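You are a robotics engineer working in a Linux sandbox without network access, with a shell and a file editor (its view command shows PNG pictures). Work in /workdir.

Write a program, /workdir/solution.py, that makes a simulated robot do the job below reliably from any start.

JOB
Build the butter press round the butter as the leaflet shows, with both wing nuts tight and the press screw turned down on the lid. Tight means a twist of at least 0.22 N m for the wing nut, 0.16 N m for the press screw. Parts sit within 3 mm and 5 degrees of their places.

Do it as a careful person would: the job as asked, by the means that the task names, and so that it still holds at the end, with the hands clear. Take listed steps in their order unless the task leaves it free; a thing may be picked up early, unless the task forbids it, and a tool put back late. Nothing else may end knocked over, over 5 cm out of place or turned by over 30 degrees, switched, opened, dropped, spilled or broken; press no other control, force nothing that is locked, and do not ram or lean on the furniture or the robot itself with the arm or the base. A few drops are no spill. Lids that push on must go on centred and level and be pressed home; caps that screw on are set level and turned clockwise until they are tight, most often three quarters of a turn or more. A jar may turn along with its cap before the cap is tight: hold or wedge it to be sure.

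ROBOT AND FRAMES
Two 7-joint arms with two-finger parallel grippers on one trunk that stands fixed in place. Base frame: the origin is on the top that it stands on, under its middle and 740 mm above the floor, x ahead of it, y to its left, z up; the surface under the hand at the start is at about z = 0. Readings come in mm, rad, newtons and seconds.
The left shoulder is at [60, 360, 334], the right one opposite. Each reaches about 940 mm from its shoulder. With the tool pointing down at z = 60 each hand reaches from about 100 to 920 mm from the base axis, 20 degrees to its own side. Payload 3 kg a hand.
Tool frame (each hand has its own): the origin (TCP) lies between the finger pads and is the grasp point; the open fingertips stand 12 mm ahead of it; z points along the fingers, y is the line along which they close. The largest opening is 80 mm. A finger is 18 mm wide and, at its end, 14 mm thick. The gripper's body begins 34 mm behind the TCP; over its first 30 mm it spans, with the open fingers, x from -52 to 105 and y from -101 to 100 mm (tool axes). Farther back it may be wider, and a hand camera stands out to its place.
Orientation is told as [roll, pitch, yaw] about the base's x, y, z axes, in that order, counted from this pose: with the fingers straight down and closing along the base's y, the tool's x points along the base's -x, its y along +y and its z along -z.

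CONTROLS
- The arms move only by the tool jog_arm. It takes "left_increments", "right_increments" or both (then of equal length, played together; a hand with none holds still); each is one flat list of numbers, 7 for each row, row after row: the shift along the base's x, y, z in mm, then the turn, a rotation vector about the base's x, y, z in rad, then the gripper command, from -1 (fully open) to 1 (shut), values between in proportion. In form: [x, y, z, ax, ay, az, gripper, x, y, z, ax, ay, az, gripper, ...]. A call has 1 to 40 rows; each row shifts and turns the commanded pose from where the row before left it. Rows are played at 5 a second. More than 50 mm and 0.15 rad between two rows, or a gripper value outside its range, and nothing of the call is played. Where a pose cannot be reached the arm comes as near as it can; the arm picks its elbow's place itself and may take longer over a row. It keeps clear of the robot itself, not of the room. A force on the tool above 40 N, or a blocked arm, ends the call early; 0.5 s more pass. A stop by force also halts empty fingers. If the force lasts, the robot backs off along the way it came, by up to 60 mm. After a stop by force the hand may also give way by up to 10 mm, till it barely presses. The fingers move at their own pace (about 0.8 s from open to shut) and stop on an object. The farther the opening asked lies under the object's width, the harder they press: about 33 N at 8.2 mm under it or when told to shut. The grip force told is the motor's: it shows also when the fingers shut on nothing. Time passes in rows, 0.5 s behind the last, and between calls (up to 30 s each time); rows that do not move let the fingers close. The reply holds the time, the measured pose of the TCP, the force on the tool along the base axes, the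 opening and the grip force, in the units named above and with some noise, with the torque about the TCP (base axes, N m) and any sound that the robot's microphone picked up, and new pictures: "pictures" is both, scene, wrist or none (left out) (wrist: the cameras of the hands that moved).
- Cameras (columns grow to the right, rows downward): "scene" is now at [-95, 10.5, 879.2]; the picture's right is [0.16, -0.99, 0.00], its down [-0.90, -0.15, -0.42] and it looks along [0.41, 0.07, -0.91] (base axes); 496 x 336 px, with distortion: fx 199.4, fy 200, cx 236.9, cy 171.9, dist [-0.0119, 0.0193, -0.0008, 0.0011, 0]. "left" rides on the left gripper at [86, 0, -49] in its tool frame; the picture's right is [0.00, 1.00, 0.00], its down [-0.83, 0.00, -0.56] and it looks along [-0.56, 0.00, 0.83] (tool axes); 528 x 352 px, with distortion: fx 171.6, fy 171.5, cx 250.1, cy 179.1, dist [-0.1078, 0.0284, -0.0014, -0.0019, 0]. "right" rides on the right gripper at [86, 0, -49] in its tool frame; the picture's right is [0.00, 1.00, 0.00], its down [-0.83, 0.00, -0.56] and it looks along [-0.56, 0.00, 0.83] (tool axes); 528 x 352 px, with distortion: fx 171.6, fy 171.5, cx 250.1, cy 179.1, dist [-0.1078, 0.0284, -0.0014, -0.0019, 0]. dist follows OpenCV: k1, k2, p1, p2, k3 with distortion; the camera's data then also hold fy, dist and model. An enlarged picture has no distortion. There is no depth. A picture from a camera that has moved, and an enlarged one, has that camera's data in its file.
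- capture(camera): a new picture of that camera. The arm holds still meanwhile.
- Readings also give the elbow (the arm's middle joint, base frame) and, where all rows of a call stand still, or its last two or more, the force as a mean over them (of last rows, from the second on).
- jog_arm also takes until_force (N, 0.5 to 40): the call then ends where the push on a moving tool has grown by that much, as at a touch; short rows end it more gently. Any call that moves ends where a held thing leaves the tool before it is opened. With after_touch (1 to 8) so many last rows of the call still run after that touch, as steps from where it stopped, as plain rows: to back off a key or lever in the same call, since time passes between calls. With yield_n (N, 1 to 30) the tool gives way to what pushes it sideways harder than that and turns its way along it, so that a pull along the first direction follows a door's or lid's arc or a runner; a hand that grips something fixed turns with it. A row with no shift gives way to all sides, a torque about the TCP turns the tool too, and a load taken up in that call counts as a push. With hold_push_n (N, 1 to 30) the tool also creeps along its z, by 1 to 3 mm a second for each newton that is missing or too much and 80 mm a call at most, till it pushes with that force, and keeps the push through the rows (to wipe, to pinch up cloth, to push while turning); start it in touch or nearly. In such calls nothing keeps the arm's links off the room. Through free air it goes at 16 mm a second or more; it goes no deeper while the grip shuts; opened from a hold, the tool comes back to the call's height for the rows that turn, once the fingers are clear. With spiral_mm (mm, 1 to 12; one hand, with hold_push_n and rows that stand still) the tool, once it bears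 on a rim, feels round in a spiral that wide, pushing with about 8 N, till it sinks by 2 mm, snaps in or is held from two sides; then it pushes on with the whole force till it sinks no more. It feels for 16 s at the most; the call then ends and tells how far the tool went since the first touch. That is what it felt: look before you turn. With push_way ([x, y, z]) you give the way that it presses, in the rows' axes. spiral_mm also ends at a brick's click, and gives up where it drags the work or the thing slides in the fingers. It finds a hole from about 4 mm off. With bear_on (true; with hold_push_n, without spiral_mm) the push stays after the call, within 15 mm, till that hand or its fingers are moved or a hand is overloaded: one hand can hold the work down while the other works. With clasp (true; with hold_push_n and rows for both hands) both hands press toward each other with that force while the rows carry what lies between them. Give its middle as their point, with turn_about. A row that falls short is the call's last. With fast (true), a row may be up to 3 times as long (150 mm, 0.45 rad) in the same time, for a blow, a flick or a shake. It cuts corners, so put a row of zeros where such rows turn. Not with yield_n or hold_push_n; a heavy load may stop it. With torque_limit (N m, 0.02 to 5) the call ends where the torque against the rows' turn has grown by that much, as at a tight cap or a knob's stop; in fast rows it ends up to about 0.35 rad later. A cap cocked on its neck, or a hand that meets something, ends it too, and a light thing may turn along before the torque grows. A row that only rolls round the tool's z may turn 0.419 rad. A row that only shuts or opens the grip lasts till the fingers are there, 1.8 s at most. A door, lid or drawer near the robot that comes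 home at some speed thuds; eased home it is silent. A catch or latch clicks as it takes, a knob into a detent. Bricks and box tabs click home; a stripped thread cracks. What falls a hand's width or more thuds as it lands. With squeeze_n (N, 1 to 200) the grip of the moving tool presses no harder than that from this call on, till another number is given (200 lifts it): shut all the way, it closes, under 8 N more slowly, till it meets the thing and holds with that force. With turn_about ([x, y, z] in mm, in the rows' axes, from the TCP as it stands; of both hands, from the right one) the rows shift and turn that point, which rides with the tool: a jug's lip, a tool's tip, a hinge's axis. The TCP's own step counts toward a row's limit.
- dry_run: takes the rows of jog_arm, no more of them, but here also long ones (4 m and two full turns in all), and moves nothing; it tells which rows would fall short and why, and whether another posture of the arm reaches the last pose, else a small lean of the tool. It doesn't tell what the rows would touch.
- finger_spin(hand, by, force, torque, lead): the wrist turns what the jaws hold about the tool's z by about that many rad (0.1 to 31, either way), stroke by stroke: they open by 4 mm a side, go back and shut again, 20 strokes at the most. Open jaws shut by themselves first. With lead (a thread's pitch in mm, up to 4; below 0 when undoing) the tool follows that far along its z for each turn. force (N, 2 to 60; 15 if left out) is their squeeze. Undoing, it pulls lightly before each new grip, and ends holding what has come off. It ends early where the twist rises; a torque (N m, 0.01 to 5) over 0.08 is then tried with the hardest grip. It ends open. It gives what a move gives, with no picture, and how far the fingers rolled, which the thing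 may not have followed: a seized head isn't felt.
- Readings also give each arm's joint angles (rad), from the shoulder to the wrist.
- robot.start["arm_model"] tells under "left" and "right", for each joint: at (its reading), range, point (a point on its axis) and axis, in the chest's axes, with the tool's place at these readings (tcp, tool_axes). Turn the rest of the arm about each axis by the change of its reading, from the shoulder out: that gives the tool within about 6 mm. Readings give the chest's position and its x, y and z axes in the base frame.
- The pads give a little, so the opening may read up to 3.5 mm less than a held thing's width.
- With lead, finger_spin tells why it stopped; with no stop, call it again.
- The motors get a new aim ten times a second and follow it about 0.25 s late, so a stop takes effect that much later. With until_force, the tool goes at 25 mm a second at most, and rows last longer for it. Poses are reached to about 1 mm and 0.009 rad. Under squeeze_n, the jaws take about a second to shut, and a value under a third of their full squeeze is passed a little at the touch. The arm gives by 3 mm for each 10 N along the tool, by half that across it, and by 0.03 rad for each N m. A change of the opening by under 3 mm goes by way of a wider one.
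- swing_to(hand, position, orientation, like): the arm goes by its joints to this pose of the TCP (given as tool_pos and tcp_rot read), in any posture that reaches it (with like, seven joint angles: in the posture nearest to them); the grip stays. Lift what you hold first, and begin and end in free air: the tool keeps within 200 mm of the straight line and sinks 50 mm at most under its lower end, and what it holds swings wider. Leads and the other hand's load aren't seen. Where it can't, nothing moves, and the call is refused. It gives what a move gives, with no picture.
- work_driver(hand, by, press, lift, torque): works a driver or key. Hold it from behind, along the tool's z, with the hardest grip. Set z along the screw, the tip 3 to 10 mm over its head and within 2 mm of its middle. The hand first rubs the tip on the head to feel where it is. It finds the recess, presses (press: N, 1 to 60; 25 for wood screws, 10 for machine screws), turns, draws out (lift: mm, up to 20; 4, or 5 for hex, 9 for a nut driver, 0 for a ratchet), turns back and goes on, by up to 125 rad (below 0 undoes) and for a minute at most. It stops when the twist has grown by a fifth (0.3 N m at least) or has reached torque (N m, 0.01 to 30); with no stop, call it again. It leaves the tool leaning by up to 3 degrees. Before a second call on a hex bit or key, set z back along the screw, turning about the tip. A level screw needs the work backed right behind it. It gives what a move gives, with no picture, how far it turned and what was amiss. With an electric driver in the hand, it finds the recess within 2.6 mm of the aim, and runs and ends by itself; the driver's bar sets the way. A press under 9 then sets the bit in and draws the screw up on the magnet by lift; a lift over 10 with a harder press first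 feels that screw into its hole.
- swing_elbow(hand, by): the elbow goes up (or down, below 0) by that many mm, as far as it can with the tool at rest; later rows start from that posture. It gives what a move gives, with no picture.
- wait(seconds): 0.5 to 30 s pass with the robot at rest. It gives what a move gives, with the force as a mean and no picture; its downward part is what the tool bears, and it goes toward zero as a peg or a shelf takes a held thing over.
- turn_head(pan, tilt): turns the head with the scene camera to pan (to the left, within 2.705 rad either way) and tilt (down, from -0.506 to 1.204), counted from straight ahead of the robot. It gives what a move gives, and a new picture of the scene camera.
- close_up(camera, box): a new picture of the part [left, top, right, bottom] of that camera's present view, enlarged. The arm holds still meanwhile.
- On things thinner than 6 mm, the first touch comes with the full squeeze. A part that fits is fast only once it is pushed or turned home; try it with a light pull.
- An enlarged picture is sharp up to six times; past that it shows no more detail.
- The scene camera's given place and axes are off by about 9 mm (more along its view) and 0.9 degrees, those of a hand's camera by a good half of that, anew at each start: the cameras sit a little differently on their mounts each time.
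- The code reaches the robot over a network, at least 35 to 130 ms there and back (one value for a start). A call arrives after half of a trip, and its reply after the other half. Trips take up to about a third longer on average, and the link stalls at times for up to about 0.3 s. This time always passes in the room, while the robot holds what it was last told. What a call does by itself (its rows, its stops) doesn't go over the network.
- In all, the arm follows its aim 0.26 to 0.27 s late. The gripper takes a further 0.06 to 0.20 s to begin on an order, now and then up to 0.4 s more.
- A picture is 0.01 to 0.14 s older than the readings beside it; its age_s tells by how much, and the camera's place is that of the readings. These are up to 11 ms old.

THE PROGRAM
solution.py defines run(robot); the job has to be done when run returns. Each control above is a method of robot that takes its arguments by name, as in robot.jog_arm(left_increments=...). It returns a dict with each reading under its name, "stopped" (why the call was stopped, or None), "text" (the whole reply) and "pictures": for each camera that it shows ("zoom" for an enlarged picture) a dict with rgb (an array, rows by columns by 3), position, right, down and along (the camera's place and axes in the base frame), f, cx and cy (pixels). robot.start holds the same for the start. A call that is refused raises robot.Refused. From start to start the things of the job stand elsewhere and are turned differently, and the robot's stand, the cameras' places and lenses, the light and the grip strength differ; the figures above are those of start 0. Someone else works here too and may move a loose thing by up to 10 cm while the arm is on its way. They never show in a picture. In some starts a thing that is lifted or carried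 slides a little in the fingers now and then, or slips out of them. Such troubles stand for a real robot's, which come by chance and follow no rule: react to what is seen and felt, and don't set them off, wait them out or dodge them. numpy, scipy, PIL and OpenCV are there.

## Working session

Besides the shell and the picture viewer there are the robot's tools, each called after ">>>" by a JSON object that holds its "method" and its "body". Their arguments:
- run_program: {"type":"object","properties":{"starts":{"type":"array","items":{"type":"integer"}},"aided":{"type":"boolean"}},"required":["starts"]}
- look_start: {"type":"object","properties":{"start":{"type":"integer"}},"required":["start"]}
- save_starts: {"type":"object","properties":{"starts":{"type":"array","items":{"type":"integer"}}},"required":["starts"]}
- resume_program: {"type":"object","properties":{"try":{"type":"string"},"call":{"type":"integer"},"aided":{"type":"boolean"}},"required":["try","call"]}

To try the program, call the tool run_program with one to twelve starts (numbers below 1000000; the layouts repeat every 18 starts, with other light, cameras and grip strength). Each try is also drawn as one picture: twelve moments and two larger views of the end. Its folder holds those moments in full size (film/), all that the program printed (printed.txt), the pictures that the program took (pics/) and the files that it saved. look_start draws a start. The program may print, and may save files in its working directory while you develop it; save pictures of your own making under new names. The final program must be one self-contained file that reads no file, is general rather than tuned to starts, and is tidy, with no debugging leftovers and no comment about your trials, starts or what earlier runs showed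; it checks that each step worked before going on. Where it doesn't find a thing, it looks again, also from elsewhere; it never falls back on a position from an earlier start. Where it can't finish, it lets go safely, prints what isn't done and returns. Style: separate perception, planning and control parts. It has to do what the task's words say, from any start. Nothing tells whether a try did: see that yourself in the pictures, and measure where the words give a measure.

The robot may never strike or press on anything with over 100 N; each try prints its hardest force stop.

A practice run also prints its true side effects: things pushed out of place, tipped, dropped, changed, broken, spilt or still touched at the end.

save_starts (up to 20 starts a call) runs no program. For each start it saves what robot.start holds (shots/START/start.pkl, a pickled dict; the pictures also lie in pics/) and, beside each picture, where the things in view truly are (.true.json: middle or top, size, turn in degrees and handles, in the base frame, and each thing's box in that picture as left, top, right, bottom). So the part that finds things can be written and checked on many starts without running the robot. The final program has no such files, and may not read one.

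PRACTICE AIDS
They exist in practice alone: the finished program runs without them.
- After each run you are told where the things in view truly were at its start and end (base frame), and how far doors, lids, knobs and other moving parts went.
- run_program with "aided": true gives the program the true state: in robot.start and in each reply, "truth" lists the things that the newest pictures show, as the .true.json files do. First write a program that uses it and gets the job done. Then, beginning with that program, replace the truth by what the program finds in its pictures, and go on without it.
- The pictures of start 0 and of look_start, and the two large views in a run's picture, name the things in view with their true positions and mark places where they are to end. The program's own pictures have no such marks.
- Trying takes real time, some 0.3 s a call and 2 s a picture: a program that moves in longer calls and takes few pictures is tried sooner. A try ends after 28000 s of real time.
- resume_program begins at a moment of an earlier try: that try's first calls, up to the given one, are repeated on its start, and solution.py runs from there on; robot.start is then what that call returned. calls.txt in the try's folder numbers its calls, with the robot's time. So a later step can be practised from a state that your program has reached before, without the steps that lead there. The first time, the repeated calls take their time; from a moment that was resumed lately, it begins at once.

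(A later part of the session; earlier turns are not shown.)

View /workdir/tmp/a.png

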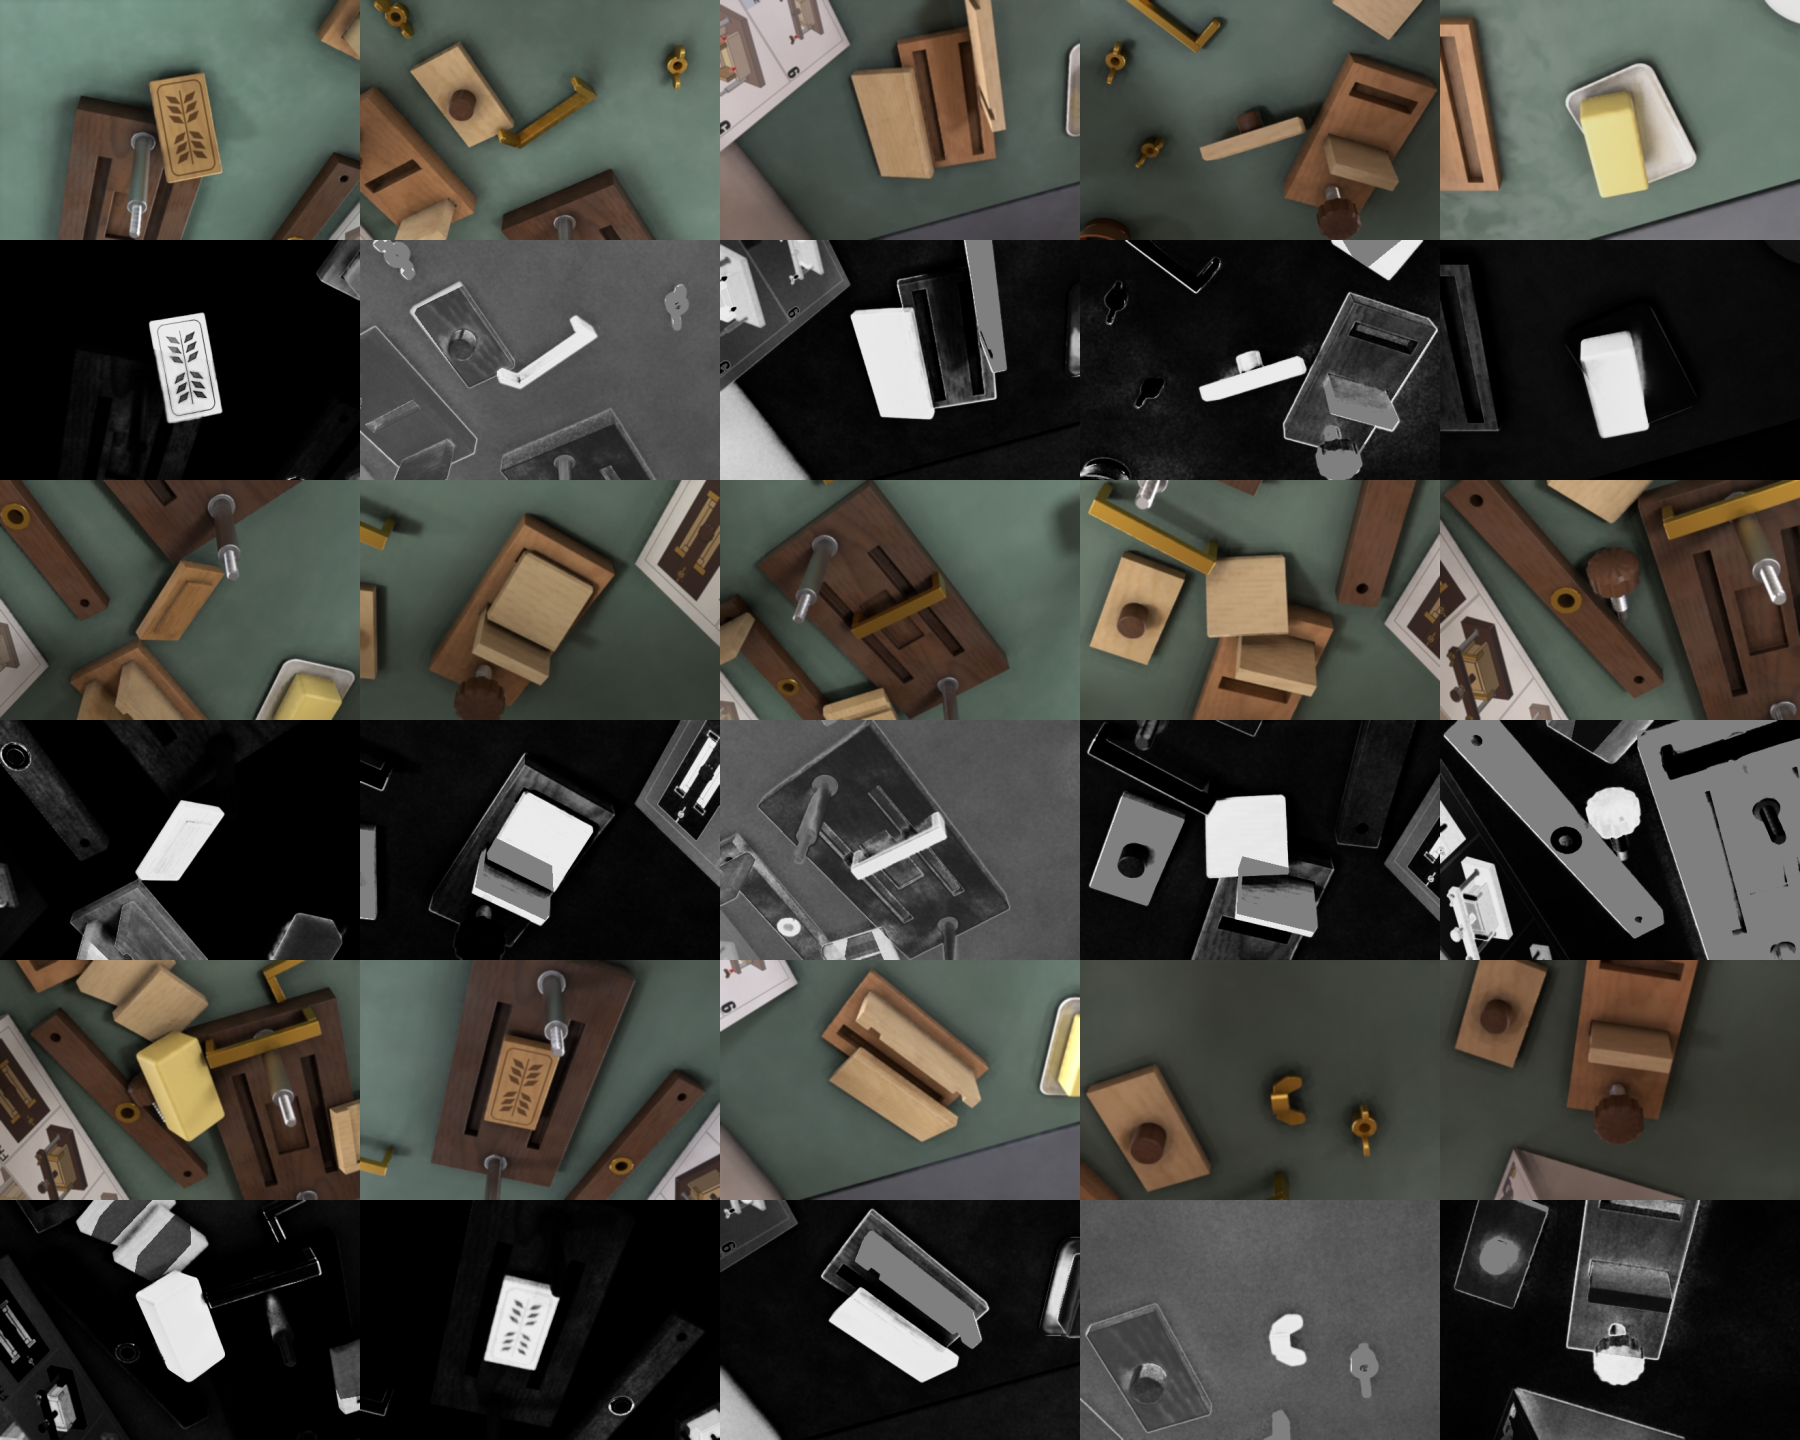

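```bash
cd /workdir; wc -l src/*; cat src/a_geometry.py src/b_kit.py
```

```text
  221 src/a_geometry.py
  174 src/b_kit.py
  343 src/c_perception.py
  489 src/d_planning.py
  201 src/e_control.py
  371 src/f_job.py
 1799 total
"""Builds the butter press round the butter, step by step as its leaflet shows.

Lengths are in mm, angles in rad, and poses are 4 x 4 matrices in the base frame.
The file has five parts: geometry, the kit, perception, planning and control,
and at the end the job itself.
"""
import functools
import heapq
import itertools
from dataclasses import dataclass, field

import cv2
import numpy as np
from scipy.spatial.transform import Rotation

# ======================================================================================
# Geometry
# ======================================================================================

UP = np.array([0.0, 0.0, 1.0])


def shift(x=0.0, y=0.0, z=0.0):
    pose = np.eye(4)
    pose[:3, 3] = x, y, z
    return pose


def turn(x=0.0, y=0.0, z=0.0):
    """The pose that turns by the rotation vector (x, y, z)."""
    pose = np.eye(4)
    pose[:3, :3] = cv2.Rodrigues(np.array([x, y, z], float))[0]
    return pose


def turn_about(point, angle):
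    """The pose that turns about an upright axis through a point."""
    return shift(*point) @ turn(z=angle) @ shift(*-point)


def inverse(pose):
    result = np.eye(4)
    result[:3, :3] = pose[:3, :3].T
    result[:3, 3] = -pose[:3, :3].T @ pose[:3, 3]
    return result


def apply(pose, points):
    return np.asarray(points, float) @ pose[:3, :3].T + pose[:3, 3]


def rotation_vector(pose):
    return Rotation.from_matrix(pose[:3, :3]).as_rotvec()


def difference(start, end):
    """Shift and rotation vector, in base axes, that lead from one pose to another."""
    return np.r_[end[:3, 3] - start[:3, 3], rotation_vector(end[:3, :3] @ start[:3, :3].T)]


def advance(pose, step):
    """The opposite of difference."""
    result = turn(*step[3:]) @ pose
    result[:3, 3] = pose[:3, 3] + step[:3]
    return result


def heading(pose):
    return float(np.arctan2(pose[1, 0], pose[0, 0]))


def wrap(angle):
    return (angle + np.pi) % (2 * np.pi) - np.pi


def unit(vectors):
    return vectors / (np.linalg.norm(vectors, axis=-1, keepdims=True) + 1e-12)


def norm(vector):
    return float(np.linalg.norm(vector))


def lean(pose):
    """How far a pose's z is from upright."""
    return float(np.arccos(min(abs(pose[2, 2]), 1)))


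def levelled(pose, height):
    return shift(*pose[:2, 3], height) @ turn(z=heading(pose))


DOWN = np.diag([-1.0, 1.0, -1.0, 1.0])       # the tool at roll, pitch and yaw of zero


class Shape:
    """A rigid thing: solid boxes and upright cylinders, and the edges a camera can follow."""

    SPACING = 3.0

    def __init__(self):
        self.boxes, self.cylinders = [], []
        self.points, self.tangents = np.zeros((0, 3)), np.zeros((0, 3))

    def _add_edge(self, points, tangents):
        self.points = np.vstack([self.points, points])
        self.tangents = np.vstack([self.tangents, unit(tangents)])

    def line(self, start, end):
        start, span = np.array(start, float), np.subtract(end, start)
        count = int(np.clip(norm(span) / self.SPACING, 3, 24))
        steps = np.linspace(0, 1, count + 2)[1:-1, None]
        self._add_edge(start + steps * span, np.tile(span, (count, 1)))
        return self

    def chain(self, corners):
        for start, end in zip(corners, corners[1:]):
            self.line(start, end)
        return self

    def loop(self, corners):
        return self.chain(corners + corners[:1])

    def rectangle(self, x, y, z):
        return self.loop([(x[0], y[0], z), (x[1], y[0], z), (x[1], y[1], z), (x[0], y[1], z)])

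    def circle(self, x, y, z, radius):
        angles = np.linspace(0, 2 * np.pi, int(np.clip(4 * radius, 18, 40)), endpoint=False)
        outward = np.c_[np.cos(angles), np.sin(angles), 0 * angles]
        self._add_edge([x, y, z] + radius * outward, np.cross(UP, outward))
        return self

    def solid(self, x, y, z):
        self.boxes.append(np.sort(np.array([x, y, z], float), axis=1).T)
        return self

    def box(self, x, y, z, chamfer=0.0):
        """A solid box with its edges; the lower ones may be chamfered."""
        waist = z[0] + 1.5 * chamfer
        self.solid(x, y, (waist, z[1])).rectangle(x, y, z[1]).rectangle(x, y, waist)
        for corner in itertools.product(x, y):
            self.line((*corner, waist), (*corner, z[1]))
        if chamfer:
            foot = [(low + chamfer, high - chamfer) for low, high in (x, y)]
            self.solid(*foot, z).rectangle(*foot, z[0])
            for outer, inner in zip(itertools.product(x, y), itertools.product(*foot)):
                self.line((*outer, waist), (*inner, z[0]))
        return self

    def cylinder(self, x, y, radius, z, rims=()):
        self.cylinders.append((x, y, radius, *z))
        for height in rims:
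            self.circle(x, y, height, radius)
        return self

    def joined(self, other, pose):
        """This shape together with another that stands upright in it."""
        whole = Shape()
        corners = (apply(pose, list(itertools.product(*box.T))) for box in other.boxes)
        whole.boxes = self.boxes + [np.array([points.min(0), points.max(0)]) for points in corners]
        whole.cylinders = self.cylinders + [(*apply(pose, [x, y, 0])[:2], radius, low + pose[2, 3], high + pose[2, 3])
                                            for x, y, radius, low, high in other.cylinders]
        whole._add_edge(self.points, self.tangents)
        whole._add_edge(apply(pose, other.points), other.tangents @ pose[:3, :3].T)
        return whole

    def hull_boxes(self):
        """Lower and upper corners of boxes that hold all the solids."""
        rounds = [[(x - r, y - r, low), (x + r, y + r, high)] for x, y, r, low, high in self.cylinders]
        return np.array(self.boxes + rounds, float)

    def corners(self):
        boxes = self.hull_boxes()
        return np.array(list(itertools.product(*zip(boxes[:, 0].min(0), boxes[:, 1].max(0)))))

    def centre(self):
        return self.corners().mean(0)

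    def inner_points(self, count):
        """Points spread evenly through the solids."""
        corners = self.corners()
        points = np.random.default_rng(0).uniform(corners[0], corners[-1], (20 * count, 3))
        inside = self.blocks(points[0] + 1e4 * UP, points, 1) & self.blocks(points[0] - 1e4 * UP, points, 1)
        return points[inside][:count]

    def edges_from(self, eye):
        """Points and tangents of all edges, with the cylinders' outlines as seen from eye."""
        points, tangents = [self.points], [self.tangents]
        for x, y, radius, low, high in self.cylinders:
            distance = np.hypot(eye[0] - x, eye[1] - y)
            if distance > radius:
                heights = np.linspace(low, high, int(np.clip((high - low) / 2.5, 4, 14)) + 2)[1:-1]
                toward = np.arctan2(eye[1] - y, eye[0] - x)
                for angle in toward + np.array([-1, 1]) * np.arccos(radius / distance):
                    foot = [x + radius * np.cos(angle), y + radius * np.sin(angle), 0]
                    points.append(foot + heights[:, None] * UP)
                    tangents.append(np.tile(UP, (len(heights), 1)))
        return np.vstack(points), np.vstack(tangents)

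    def blocks(self, eye, points, shrink=0.2):
        """Which of the straight ways from eye to the points pass through a solid."""
        way = points - eye
        way[np.abs(way) < 1e-9] = 1e-9
        blocked = np.zeros(len(points), bool)
        for low, high in self.boxes:
            a, b = (low + shrink - eye) / way, (high - shrink - eye) / way
            blocked |= np.minimum(a, b).max(1).clip(min=0) < np.maximum(a, b).min(1).clip(max=1)
        for x, y, radius, low, high in self.cylinders:
            offset = eye[:2] - [x, y]
            square = (way[:, :2] ** 2).sum(1)
            middle = -way[:, :2] @ offset / square
            half = middle ** 2 - (offset @ offset - (radius - shrink) ** 2) / square
            half = np.sqrt(half.clip(min=0))
            a, b = (low + shrink - eye[2]) / way[:, 2], (high - shrink - eye[2]) / way[:, 2]
            enter = np.maximum(middle - half, np.minimum(a, b)).clip(min=0)
            blocked |= enter < np.minimum(middle + half, np.maximum(a, b)).clip(max=1)
        return blocked


def span(half):
    return (-half, half)


# ======================================================================================
# The kit. A part's origin is the middle of its underside; the board's x is its long axis.
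# ======================================================================================

TOP = 28.0                      # height of the board's top
RIM = TOP + 64.0                # height of the mould's rim
SHOULDER, STUD = 126.0, 158.0   # heights of the posts' shoulders and of their threaded tips
POST = 108.0                    # from the board's middle to a post

# Colours as redness, blueness and brightness against the mat (logarithms), and their spreads.
DARK_WOOD = (0.41, -0.08, -0.40), (0.12, 0.12, 0.45)
BROWN_WOOD = (0.47, -0.28, -0.25), (0.10, 0.12, 0.60)
AMBER_WOOD = (0.40, -0.28, 0.15), (0.10, 0.12, 0.40)
PALE_WOOD = (0.30, -0.17, 0.33), (0.10, 0.12, 0.35)
YELLOW = (0.20, -0.38, 0.52), (0.12, 0.15, 0.35)
CHINA = (0.18, 0.0, 0.35), (0.09, 0.12, 0.40)
BRASS = (0.35, -0.65, 0.10), (0.22, 0.33, 1.00)
WHITE = (0.16, 0.07, 0.50), (0.09, 0.10, 0.40)


@dataclass(eq=False)
class Kind:
    """A sort of thing as it stands on the table."""
    shape: Shape
    foot: float                 # height of its underside
    patches: list               # colour, x values, y values and height of spots on its upper faces
    period: float = np.pi       # the turn after which it looks the same; 0 if it is round
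    holder: str = ""            # what it comes standing in
    sockets: tuple = ()         # and where in that
    faintest: float = 0.45      # the least that its edges agree with a close view of it


@dataclass(eq=False)
class Thing:
    name: str
    shape: Shape
    pose: np.ndarray = field(default_factory=shift)
    kind: Kind = None

    def centre(self):
        return apply(self.pose, self.shape.centre())

    def surroundings(self, margin):
        """The corners of a box that leaves a margin round it."""
        corners = self.shape.corners()
        return apply(self.pose, corners + margin * np.sign(corners - self.shape.centre()) * [1, 1, 0.2])

    def at(self, pose):
        return Thing(self.name, self.shape, pose, self.kind)


def board_shape():
    shape = Shape().box(span(130), span(70), (0, TOP)).rectangle(span(35.7), span(17.6), TOP)
    for sign in (-1, 1):
        shape.rectangle(span(78.75), (sign * 26.9, sign * 42.1), TOP)
        shape.cylinder(sign * POST, 0, 12, (TOP, TOP + 3), rims=[TOP + 3])
        shape.cylinder(sign * POST, 0, 8, (TOP + 3, SHOULDER), rims=[SHOULDER])
        shape.cylinder(sign * POST, 0, 4, (SHOULDER, STUD))
    return shape


def side_shape():
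    """The grooves face the side's +y."""
    shape = Shape().solid(span(78), (-7, 2), (0, 74)).solid(span(78), span(7), (0, 10))
    for x in (-78, -63.5), span(49.5), (63.5, 78):
        shape.solid(x, (0, 7), (0, 74))
    half = [(78, -7), (78, 7), (63.5, 7), (63.5, 2), (49.5, 2), (49.5, 7)]
    outline = half + [(-x, y) for x, y in half[::-1]]
    for x, y in itertools.product(span(78), span(7)):
        shape.line((x, y, 2), (x, y, 74))
    for sign in (-1, 1):
        shape.chain([(sign * x, 7, z) for x, z in ((49.5, 74), (49.5, 10), (63.5, 10), (63.5, 74))])
    return shape.loop([(x, y, 74) for x, y in outline]).rectangle(span(78), span(6.5), 0.7)


def clamp_shape():
    shape = Shape().solid(span(6.5), span(49.25), (28.5, 36)).rectangle(span(6.5), span(49.25), 36)
    for y in (-49.25, -42), (42, 49.25):
        shape.solid(span(6.5), y, (0, 36)).rectangle(span(5.5), y, 1)
    for x in span(6.5):
        shape.chain([(x, -42, 2), (x, -42, 28.5), (x, 42, 28.5), (x, 42, 2)])
        for y in span(49.25):
            shape.line((x, y, 2), (x, y, 36))
    return shape


def crossbar_shape():
    shape = Shape().box(span(125), span(17), (0, 20)).circle(0, 0, 22, 12).circle(0, 0, 22, 7)
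    return shape.circle(-POST, 0, 20, 4.7).circle(POST, 0, 20, 4.7)


def nut_shape():
    shape = Shape().cylinder(0, 0, 8.7, (0, 12.8), rims=[0.3, 12.5]).circle(0, 0, 12.8, 4.1)
    wing = (8, 13.5), (12, 21.8), (16.5, 22.6), (20, 20.5), (21, 13), (14, 2.2), (9, 2.2)
    for sign in (-1, 1):
        shape.solid((sign * 8, sign * 15), span(2), (3, 14)).solid((sign * 12, sign * 20), span(2), (12, 22))
        for y in span(2):
            shape.chain([(sign * x, y, z) for x, z in wing])
    return shape


def screw_shape():
    shape = Shape().cylinder(0, 0, 3.8, (0, 16), rims=[0.5]).cylinder(0, 0, 6.2, (16, 52.5))
    return shape.cylinder(0, 0, 20.5, (52.5, 69.5), rims=[52.5, 69.5])


def butter_shape():
    shape = Shape().solid(span(45), span(23), (0, 39)).rectangle(span(45.2), span(23.2), 39.2)
    for corner in itertools.product(span(45.2), span(23.2)):
        shape.line((*corner, 2), (*corner, 38))
    return shape.rectangle(span(45.2), span(23.2), 0.8)


def dish_shape():
    shape = Shape().solid(span(62), span(42), (0, 3.5))
    for sign in (-1, 1):
        shape.solid(span(62), (sign * 39, sign * 43), (0, 9)).line((-52, sign * 44.5, 9), (52, sign * 44.5, 9))
        shape.solid((sign * 59, sign * 63), span(42), (0, 9)).line((sign * 64.5, -32, 9), (sign * 64.5, 32, 9))
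    return shape


KINDS = {
    "board": Kind(board_shape(), 0, [(DARK_WOOD, (-120, -60, 0, 60, 120), (-56, 56), TOP)]),
    "crossbar": Kind(crossbar_shape(), 0, [(DARK_WOOD, (-90, -60, -30, 30, 60, 90), (0,), 20)]),
    "rack": Kind(Shape().box(span(90), span(48), (0, 18)), 0, [(BROWN_WOOD, (-84, 84), (-42, 0, 42), 18)]),
    "side": Kind(side_shape(), 8, [(PALE_WOOD, (-70, -35, 0, 35, 70), (0,), 74)], 2 * np.pi, "rack", [(0, 26)]),
    "block": Kind(Shape().box(span(85), span(43), (0, 24)), 0, [(BROWN_WOOD, (-78, -30, 28, 78), (-37, 37), 24)]),
    "end": Kind(Shape().box(span(6.5), span(32), (0, 64), chamfer=2), 8,
                [(PALE_WOOD, (0,), (-24, -8, 8, 24), 64)], np.pi, "block", [(-60, 0), (0, 0)]),
    "screw": Kind(screw_shape(), 8, [(DARK_WOOD, (-11, 0, 11), (-11, 0, 11), 72)], 0, "block", [(57.5, 0)], 0.3),
    "dish": Kind(dish_shape(), 0, [(CHINA, (-58, 58), (-38, 0, 38), 7)]),
    "butter": Kind(butter_shape(), 4, [(YELLOW, (-38, 0, 38), (-17, 17), 40)], np.pi, "dish", [(0, 0)]),
    "lid": Kind(Shape().box(span(49), span(26.5), (0, 14), chamfer=2).cylinder(0, 0, 12, (14, 34), rims=[34]), 0,
                [(PALE_WOOD, (-40, 40), (-18, 18), 14), (DARK_WOOD, (-5, 5), (-5, 5), 34)]),
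    "plate": Kind(Shape().box(span(49), span(26.5), (6, 18)).solid(span(35), span(17), (0, 6))
                  .rectangle(span(34.5), span(16.5), 0.5), 0,
                  [(AMBER_WOOD, (-40, 0, 40), (-18, 0, 18), 18)]),
    "clamp": Kind(clamp_shape(), 0, [(BRASS, (0,), (-40, -20, 0, 20, 40), 36)]),
    "nut": Kind(nut_shape(), 0, [(BRASS, (0,), (-6, 6), 13), (BRASS, (-17, 17), (0,), 22),
                                 (BRASS, (-11, 11), (0,), 17)]),
}
COUNTS = {"side": 2, "end": 2, "clamp": 2, "nut": 2}
LEAFLET_LEAN = 0.46
CLUTTER_HEIGHT = 100.0


def finger_shape(opening):
    shape = Shape()
    for sign in (-1, 1):
        for x, y, z in (9.5, (0, 14.5), (-8, 12)), (11, (7, 22), (-19, -8)), (13, (10, 27), (-34, -19)):
            shape.solid(span(x), sign * (opening / 2 + np.array(y)), z)
    return shape


HAND_BODY = (Shape().solid(span(22), span(101), (-50, -34)).solid(span(32), span(101), (-100, -50))
             .solid((-52, 0), span(15), (-76, -44))             # the plug
             .solid((0, 105), span(16), (-80, -34))             # the camera and its bracket
             .solid(span(50), span(50), (-290, -100))           # the wrist
             .solid(span(37), (-94, 0), (-160, -102)))          # and its handle
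FOREARM = Shape().solid(span(52), (-55, 130), (-260, 52))
HAND_OUTLINE = [(105, 0, -50), (-52, 0, -60)] + [(x, y, -60) for x in span(28) for y in (-101, -55, 55, 101)]


def visible_hand(opening):
    """What the hand's camera sees of its own hand."""
    return finger_shape(opening + 0.6).solid(span(23), span(101), (-70, -35))


def hand_shape(opening):
    shape = finger_shape(opening)
    shape.boxes += HAND_BODY.boxes
    return shape
```

```bash
cd /workdir; cat src/c_perception.py
```

```text
# ======================================================================================
# Perception
# ======================================================================================

# How far a fit may shift and turn a standing thing, and, in the tool's axes, a held one.
ON_TABLE = np.array([8, 8, 0, 0, 0, 0.15])
FIRMLY_HELD = np.array([0.7, 0.4, 0.3, 0.003, 0.005, 0.005])
LOOSELY_HELD = np.array([0.4, 0.4, 3, 0.003, 0.07, 0.005])


class View:
    """An undistorted picture; mount corrects the camera's stated pose."""

    def __init__(self, picture, mount, fingers=()):
        self.image = cv2.GaussianBlur(picture["rgb"].astype(np.float32), (0, 0), 0.8)
        self.focal = picture["f"]
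        self.middle = np.array([picture["cx"], picture["cy"]]) - 0.5
        self.stated = shift(*picture["position"])
        axes = np.array([picture["right"], picture["down"], picture["along"]]).T
        self.stated[:3, :3] = Rotation.from_matrix(axes).as_matrix()
        self.mount, self.fingers = mount, list(fingers)

    @property
    def pose(self):
        return self.stated @ self.mount.pose

    @property
    def eye(self):
        return self.pose[:3, 3]

    def project(self, points):
        local = apply(inverse(self.pose), points)
        return local[..., :2] / local[..., 2:].clip(min=1) * self.focal + self.middle

    def shows(self, points, scene=(), border=4):
        """Which points lie in the picture with nothing in front of them."""
        pixels = self.project(points)
        shown = ((pixels > border) & (pixels < np.array(self.image.shape[1::-1]) - 1 - border)).all(1)
        for things, shrink in (scene, 0.2), (self.fingers, -1.5):
            for thing in things:
                local = inverse(thing.pose)
                shown[shown] = ~thing.shape.blocks(apply(local, self.eye), apply(local, points[shown]), shrink)
        return shown

    def colours(self):
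        """Redness, blueness and brightness of each pixel against the mat, which is the least red thing."""
        red, green, blue = np.log(self.image + 8).transpose(2, 0, 1)
        colours = np.dstack([red - green, blue - green, green])
        return colours - np.median(colours[red - green < np.percentile(red - green, 40)], axis=0)


def sample(image, pixels):
    pixels = (pixels if pixels.ndim > 2 else pixels[None]).astype(np.float32)
    return cv2.remap(image, pixels, None, cv2.INTER_LINEAR, borderMode=cv2.BORDER_REPLICATE)


def likeness(colours, colour):
    return np.exp(-0.5 * (((colours - colour[0]) / colour[1]) ** 2).sum(-1)).astype(np.float32)


class EdgeMatch:
    """The visible edge points of a thing, and the edges that a view shows across each of them."""

    def __init__(self, view, thing, scene, reach):
        self.view, self.thing = view, thing
        points, tangents = thing.shape.edges_from(apply(inverse(thing.pose), view.eye))
        shown = view.shows(apply(thing.pose, points), [thing] + [other for other in scene if other is not thing])
        self.points = points[shown]
        self.pixels = view.project(apply(thing.pose, self.points))
        along = unit(view.project(apply(thing.pose, self.points + 0.1 * tangents[shown])) - self.pixels)
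        rays = unit(self.points - apply(inverse(thing.pose), view.eye))
        self.lengths = np.linalg.norm(np.cross(rays, tangents[shown]), axis=1)      # 0 for an edge seen end-on
        self.normals = along[:, ::-1] * [1, -1]
        self.scale = view.focal / max(norm(thing.centre() - view.eye), 70)      # pixels to a mm
        self.blur = np.hypot(0.6, 0.3 * self.scale)
        if len(self.points):
            self._search(along, min(reach * self.scale, 40) + 3 * self.blur + 2)

    def _search(self, along, reach):
        steps = np.arange(-np.ceil(reach), np.ceil(reach) + 0.1, 0.5)
        across = self.pixels[:, None] + steps[:, None] * self.normals[:, None]
        profile = np.mean([sample(self.view.image, across + k * along[:, None]) for k in (-2, 0, 2)], axis=0)
        slope = np.linalg.norm(profile[:, 2:] - profile[:, :-2], axis=2)
        before, peak, after = slope[:, :-2], slope[:, 1:-1], slope[:, 2:]
        contrast = (peak / (0.035 * profile[:, 2:-2].mean(2) + 2.5)) ** 2
        self.strengths = contrast / (1 + contrast) * ((peak > before) & (peak >= after))
        self.offsets = steps[2:-2] + 0.25 * (before - after) / np.minimum(before - 2 * peak + after, -1e-6)

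    def errors(self, spread):
        """For each point the way to its likeliest edge, in pixels, and how well that edge agrees."""
        moved = self.view.project(apply(self.thing.pose, self.points)) - self.pixels
        gaps = self.offsets - (moved * self.normals).sum(1)[:, None]
        agreement = self.strengths * np.exp(-0.5 * (gaps / spread) ** 2)
        best = np.arange(len(gaps)), agreement.argmax(1)
        return gaps[best], agreement[best]

    def jacobian(self, frame):
        """How the points move across their edges when they are shifted and turned in a frame."""
        points, camera = apply(self.thing.pose, self.points), self.view.pose
        local = apply(inverse(camera), points)
        depthwise = -(self.normals * local[:, :2]).sum(1) / local[:, 2]
        pull = np.c_[self.normals, depthwise] * (self.view.focal / local[:, 2:]) @ camera[:3, :3].T
        return np.c_[pull @ frame[:3, :3], np.cross(points - frame[:3, 3], pull) @ frame[:3, :3]]


def match_edges(views, things, scene, reach):
    matches = [EdgeMatch(view, thing, scene, reach) for view in views for thing in things]
    return [match for match in matches if len(match.points) >= 8]


def agreement(views, thing, scene):
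    """How well the views show the thing's edges where its pose puts them, from 0 to 1."""
    matches = match_edges(views, [thing], scene, 0)
    return sum(m.errors(1.3 * m.blur)[1] @ m.lengths for m in matches) / (sum(m.lengths.sum() for m in matches) + 1e-6)


def fit(views, things, loose, scene, reach=4.0, pivot=shift()):
    """Lays the things' edges on those in the views by changing the poses in loose.

    loose maps things and camera mounts to the shifts and turns that they are allowed about
    the pivot, a frame in their own axes. reach is how far, in mm, the edges may be off.
    """
    slots = {item: slice(6 * k, 6 * k + 6) for k, item in enumerate(loose)}
    stiffness = 1 / np.concatenate(list(loose.values())).clip(min=1e-6) ** 2
    change = np.zeros(len(stiffness))
    for off in np.geomspace(reach, 0.2, 3 + int(reach > 3) + int(reach > 8)):
        matches = match_edges(views, things, scene, 1.5 * off)
        for narrowing in 0.9, 0.7, 0.5, 0.4:
            normal, pull = np.diag(stiffness), -stiffness * change
            for match in matches:
                spread = np.hypot(1.3 * match.blur, narrowing * off * match.scale)
                gaps, weights = match.errors(spread)
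                rows = np.zeros((len(gaps), len(change)))
                if match.thing in slots:
                    rows[:, slots[match.thing]] = match.jacobian(match.thing.pose @ pivot)
                if match.view.mount in slots:
                    rows[:, slots[match.view.mount]] = -match.jacobian(match.view.pose @ pivot)
                weighted = rows.T * weights * match.lengths / (2 * spread) ** 2
                normal, pull = normal + weighted @ rows, pull + weighted @ gaps
            step = np.linalg.solve(normal, pull)
            change += step
            for item, slot in slots.items():
                item.pose = item.pose @ pivot @ advance(shift(), step[slot]) @ inverse(pivot)


class PlanView:
    """A view redrawn as seen from straight above, one map for each height, to search things in."""

    CELL, DIRECTIONS = 2.0, 12
    REGION = (0, 740), (-620, 700)

    def __init__(self, view):
        self.view, self.colours, self.maps = view, view.colours(), {}
        cells = np.stack(np.meshgrid(*(np.arange(*ends, 10.0) for ends in self.REGION), [0.0]), -1).reshape(-1, 3)
        cells = cells[view.shows(cells), :2]
        axes = [np.arange(low, high, self.CELL) for low, high in zip(cells.min(0) - 10, cells.max(0) + 10)]
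        self.grid = np.stack(np.meshgrid(*axes, indexing="ij"), -1)
        self.free = None
        self.claim([])

    def claim(self, things, margin=-1.5):
        """Leaves only those pixels free that neither the fingers nor these things cover."""
        self.free = np.pad(np.ones(np.subtract(self.colours.shape[:2], 4), np.float32), 2)
        for thing in things + self.view.fingers:
            for low, high in thing.shape.hull_boxes():
                corners = apply(thing.pose, list(itertools.product(*zip(low - margin, high + margin))))
                cv2.fillConvexPoly(self.free, cv2.convexHull(self.view.project(corners).round().astype(np.int32)), 0)

    def redraw(self, image, height):
        return sample(image, self.view.project(np.dstack([self.grid, np.full(self.grid.shape[:2], height)])))

    def colour_map(self, colour, height):
        return self.redraw(likeness(self.colours, colour) * self.free, height)

    def edge_maps(self, height):
        """For each direction, how surely an edge that runs that way passes through each cell."""
        if height not in self.maps:
            image = self.redraw(np.log(self.view.image + 20), height)
            x, y = (cv2.Sobel(image, cv2.CV_32F, *order) / 8 for order in ((0, 1), (1, 0)))
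            xx, xy, yy = (x * x).sum(2), (x * y).sum(2), (y * y).sum(2)
            ways = np.linspace(0, 2 * np.pi, self.DIRECTIONS, endpoint=False, dtype=np.float32)[:, None, None]
            along = (xx + yy) / 2 + (xx - yy) / 2 * np.cos(ways) + xy * np.sin(ways)
            self.maps[height] = (xx + yy - along) / (xx + yy + 5 * along + 0.04 ** 2)
        return self.maps[height]

    def gather(self, maps, layers, cells, points):
        """For each cell the mean over points, counted from that cell, each read from its layer of maps."""
        strides = [maps.shape[2], 1]
        offsets = layers * maps[0].size + np.round(points[:, :2] / self.CELL).astype(int) @ strides
        return maps.take(offsets[:, None] + cells @ strides, mode="clip").mean(0)

    def guesses(self, kind, count):
        """The likeliest poses of a standing thing of this kind, by its upper edges and its colours."""
        shape = kind.shape
        upper = (np.abs(shape.tangents[:, 2]) < 0.8) & ~shape.blocks(1e5 * UP, shape.points)
        upper &= shape.points[:, 2] > min(height for *_, height in kind.patches) - 3
        chosen = np.flatnonzero(upper)[::max(1, upper.sum() // 50)]
        points, slants = shape.points[chosen], np.arctan2(shape.tangents[chosen, 1], shape.tangents[chosen, 0])
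        heights, levels = np.unique(kind.foot + 2 * np.round(points[:, 2] / 2), return_inverse=True)
        edges = np.concatenate([self.edge_maps(height) for height in heights])
        tints = np.array([self.colour_map(colour, kind.foot + height) for colour, *_, height in kind.patches])
        spots = np.array([(x, y, k) for k, (_, xs, ys, _) in enumerate(kind.patches) for x in xs for y in ys])
        cells = np.argwhere(cv2.blur(tints.max(0), (15, 15)) > 0.04)
        best, best_yaw = np.zeros((2, *self.grid.shape[:2]), np.float32)
        steps = int(kind.period * np.hypot(*points[:, :2].T).max() / 3.5) + 1
        for yaw in np.linspace(0, min(kind.period, np.pi), steps, endpoint=False):
            tint = self.gather(tints, spots[:, 2], cells, apply(turn(z=yaw), spots))
            likely = cells[tint > 0.15]
            ways = np.round((slants + yaw) / np.pi * self.DIRECTIONS).astype(int) % self.DIRECTIONS
            score = self.gather(edges, levels * self.DIRECTIONS + ways, likely, apply(turn(z=yaw), points))
            score *= tint[tint > 0.15] ** 0.4
            better = score > best[tuple(likely.T)]
            best[tuple(likely[better].T)], best_yaw[tuple(likely[better].T)] = score[better], yaw
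        peaks = map(tuple, np.argwhere((best == cv2.dilate(best, np.ones((7, 7)))) & (best > 0.2)))
        peaks = sorted(peaks, key=lambda cell: -best[cell])[:count]
        return [shift(*self.grid[cell], kind.foot) @ turn(z=best_yaw[cell]) for cell in peaks]

    def tint(self, thing):
        """How well the thing's spots have their colours, from 0 to 1."""
        values = []
        for colour, xs, ys, height in thing.kind.patches:
            pixels = self.view.project(apply(thing.pose, list(itertools.product(xs, ys, [height]))))
            values.append(np.mean(likeness(sample(self.colours, pixels), colour) * sample(self.free, pixels)))
        return float(np.prod(values) ** (1 / len(values)))

    def outlines(self, mask, least):
        """The table points of each patch of a mask that has at least so many square mm."""
        count, labels = cv2.connectedComponents(cv2.morphologyEx(mask.astype(np.uint8), cv2.MORPH_OPEN, np.ones((2, 2))))
        patches = (self.grid[labels == label] for label in range(1, count))
        return [patch for patch in patches if len(patch) * self.CELL ** 2 > least]

    def leaflets(self):
        """The white sheets that lean away from the robot, found by their edges on the table."""
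        found = []
        for patch in self.outlines(self.colour_map(WHITE, 0) > 0.25, 2000):
            ys, first = np.unique(patch[:, 1], return_index=True)
            xs = patch[first, 0]
            slants = np.linspace(-0.4, 0.4, 81)
            gaps = xs - slants[:, None] * ys
            fronts = np.percentile(gaps, 25, axis=1)
            on_edge = np.abs(gaps - fronts[:, None]) < 3
            k = on_edge.sum(1).argmax()
            low, high = ys[on_edge[k]][[0, -1]]
            if on_edge[k].sum() * self.CELL > 130 and xs.min() > 300:
                middle = (low + high) / 2
                pose = shift(fronts[k] + slants[k] * middle - 1, middle) @ turn(z=-slants[k]) @ turn(y=LEAFLET_LEAN)
                found.append(Thing("leaflet", Shape().solid((0, 60), span((high - low) / 2 + 2), (0, 300)), pose))
        return found

    def clutter(self, known):
        """Whatever is neither mat nor a known thing, as boxes to keep clear of."""
        self.claim(known, margin=8)
        redness, blueness, brightness = self.colours.transpose(2, 0, 1)
        foreign = redness + 0.15 * brightness.clip(-0.3, 0.5) > 0.14
        found = []
        for patch in self.outlines(self.redraw(foreign * self.free, 0) > 0.5, 500):
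            middle, size, degrees = cv2.minAreaRect(patch.astype(np.float32))
            shape = Shape().solid(span(size[0] / 2), span(size[1] / 2), (0, CLUTTER_HEIGHT))
            found.append(Thing("clutter", shape, shift(*middle) @ turn(z=np.radians(degrees))))
        return found


def best_fit(views, thing, scene, play, starts, pivot=shift()):
    """Fits the thing from several starting poses, keeps the best, and tells how well it agrees."""
    trials, others = [thing.at(pose) for pose in starts], [other for other in scene if other is not thing]
    for trial in trials:
        fit(views, [trial], {trial: play}, others, pivot=pivot)
    scores = [agreement(views, trial, others) for trial in trials]
    thing.pose = trials[int(np.argmax(scores))].pose
    return max(scores)


def settle(views, thing, scene, reach=0):
    """Fits a standing thing that may be so far off, both ways round if they differ."""
    steps = np.arange(-reach, reach + 1, 5)
    starts = [thing.pose @ shift(x, y) @ turn(z=yaw) for x in steps for y in steps
              for yaw in ([0, np.pi] if thing.kind.period > np.pi else [0])]
    return best_fit(views, thing, scene, ON_TABLE * [1, 1, 1, 1, 1, thing.kind.period > 0], starts)


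def fit_held(view, part, scene, tool, evidence):
    """Fits a held part. It is taken to sit as it was gripped, unless a slid pose agrees better by so much."""
    held, slid = inverse(tool) @ part.pose, part.at(part.pose)
    spin = [0, 0, 0, 0, 0, 0.2 * (part.name in ("lid", "nut"))]      # these are held by a round stem
    starts = [tool @ shift(z=z) @ turn(y=tilt) @ held for z in (0, 4) for tilt in (-0.07, 0, 0.07)]
    others = [thing for thing in scene if thing is not part]
    firm = best_fit([view], part, others, FIRMLY_HELD + spin, [tool @ shift(x) @ held for x in (0, -1, 1)], inverse(held))
    loose = best_fit([view], slid, others, LOOSELY_HELD + spin, starts, inverse(held))
    if loose > firm + .06: note('  held', firm, loose, loose > firm + evidence, difference(held, inverse(tool) @ slid.pose))  # DEBUG
    if loose > firm + evidence:
        part.pose = slid.pose
    return max(firm, loose)


def overlaps(thing, scene):
    """Whether the thing's middle lies within another part of the kit, other than its holder."""
    for other in scene:
        if other.kind and other.name != thing.kind.holder:
            middle, corners = apply(inverse(other.pose), thing.centre()), other.shape.corners()
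            if (middle > corners.min(0) - 3).all() and (middle < corners.max(0) + 3).all():
                return True
    return False


def rate(plan, thing, scene):
    """Fits the thing to a plan's view, and tells how surely it stands there."""
    shown = plan.view.shows(apply(thing.pose, thing.shape.points)).mean()
    if shown < 0.6 or plan.tint(thing) < 0.05:
        return 0.0
    return settle([plan.view], thing, scene) * plan.tint(thing) ** 0.3 * shown


def still_there(plans, thing, scene):
    others = [other for other in scene if other is not thing and other.kind]
    trials = [(plan, thing.at(thing.pose)) for plan in plans]
    score, trial = max(((rate(plan, trial, others), trial) for plan, trial in trials), key=lambda pair: pair[0])
    note('  still', score, trial)  # DEBUG
    thing.pose = trial.pose
    return score > 0.5


def detect(plans, name, scene, least=0.45):
    """A thing of this kind that is not in the scene yet, or None. Its holder is searched first."""
    kind = KINDS[name]
    holders = [thing for thing in scene if thing.name == kind.holder]
    sockets = [holder.pose @ turn(z=yaw) @ shift(*socket, kind.foot)
               for holder in holders for yaw in (0, np.pi) for socket in kind.sockets]
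    for plan in plans:
        plan.claim([thing for thing in scene if thing not in holders])
    for anywhere, least in (False, 0.3), (True, least):
        rated = []
        for plan in plans:
            for pose in plan.guesses(kind, 3) if anywhere else sockets:
                thing = Thing(name, kind.shape, pose, kind)
                rated.append((rate(plan, thing, scene), thing))
        rated = [(score, thing) for score, thing in rated if not overlaps(thing, scene)]
        score, thing = max(rated, key=lambda pair: pair[0], default=(0, None))
        note('detect', name, anywhere, sorted([r[0] for r in rated])[::-1][:4])  # DEBUG
        if score > least:
            return thing
    return None
```

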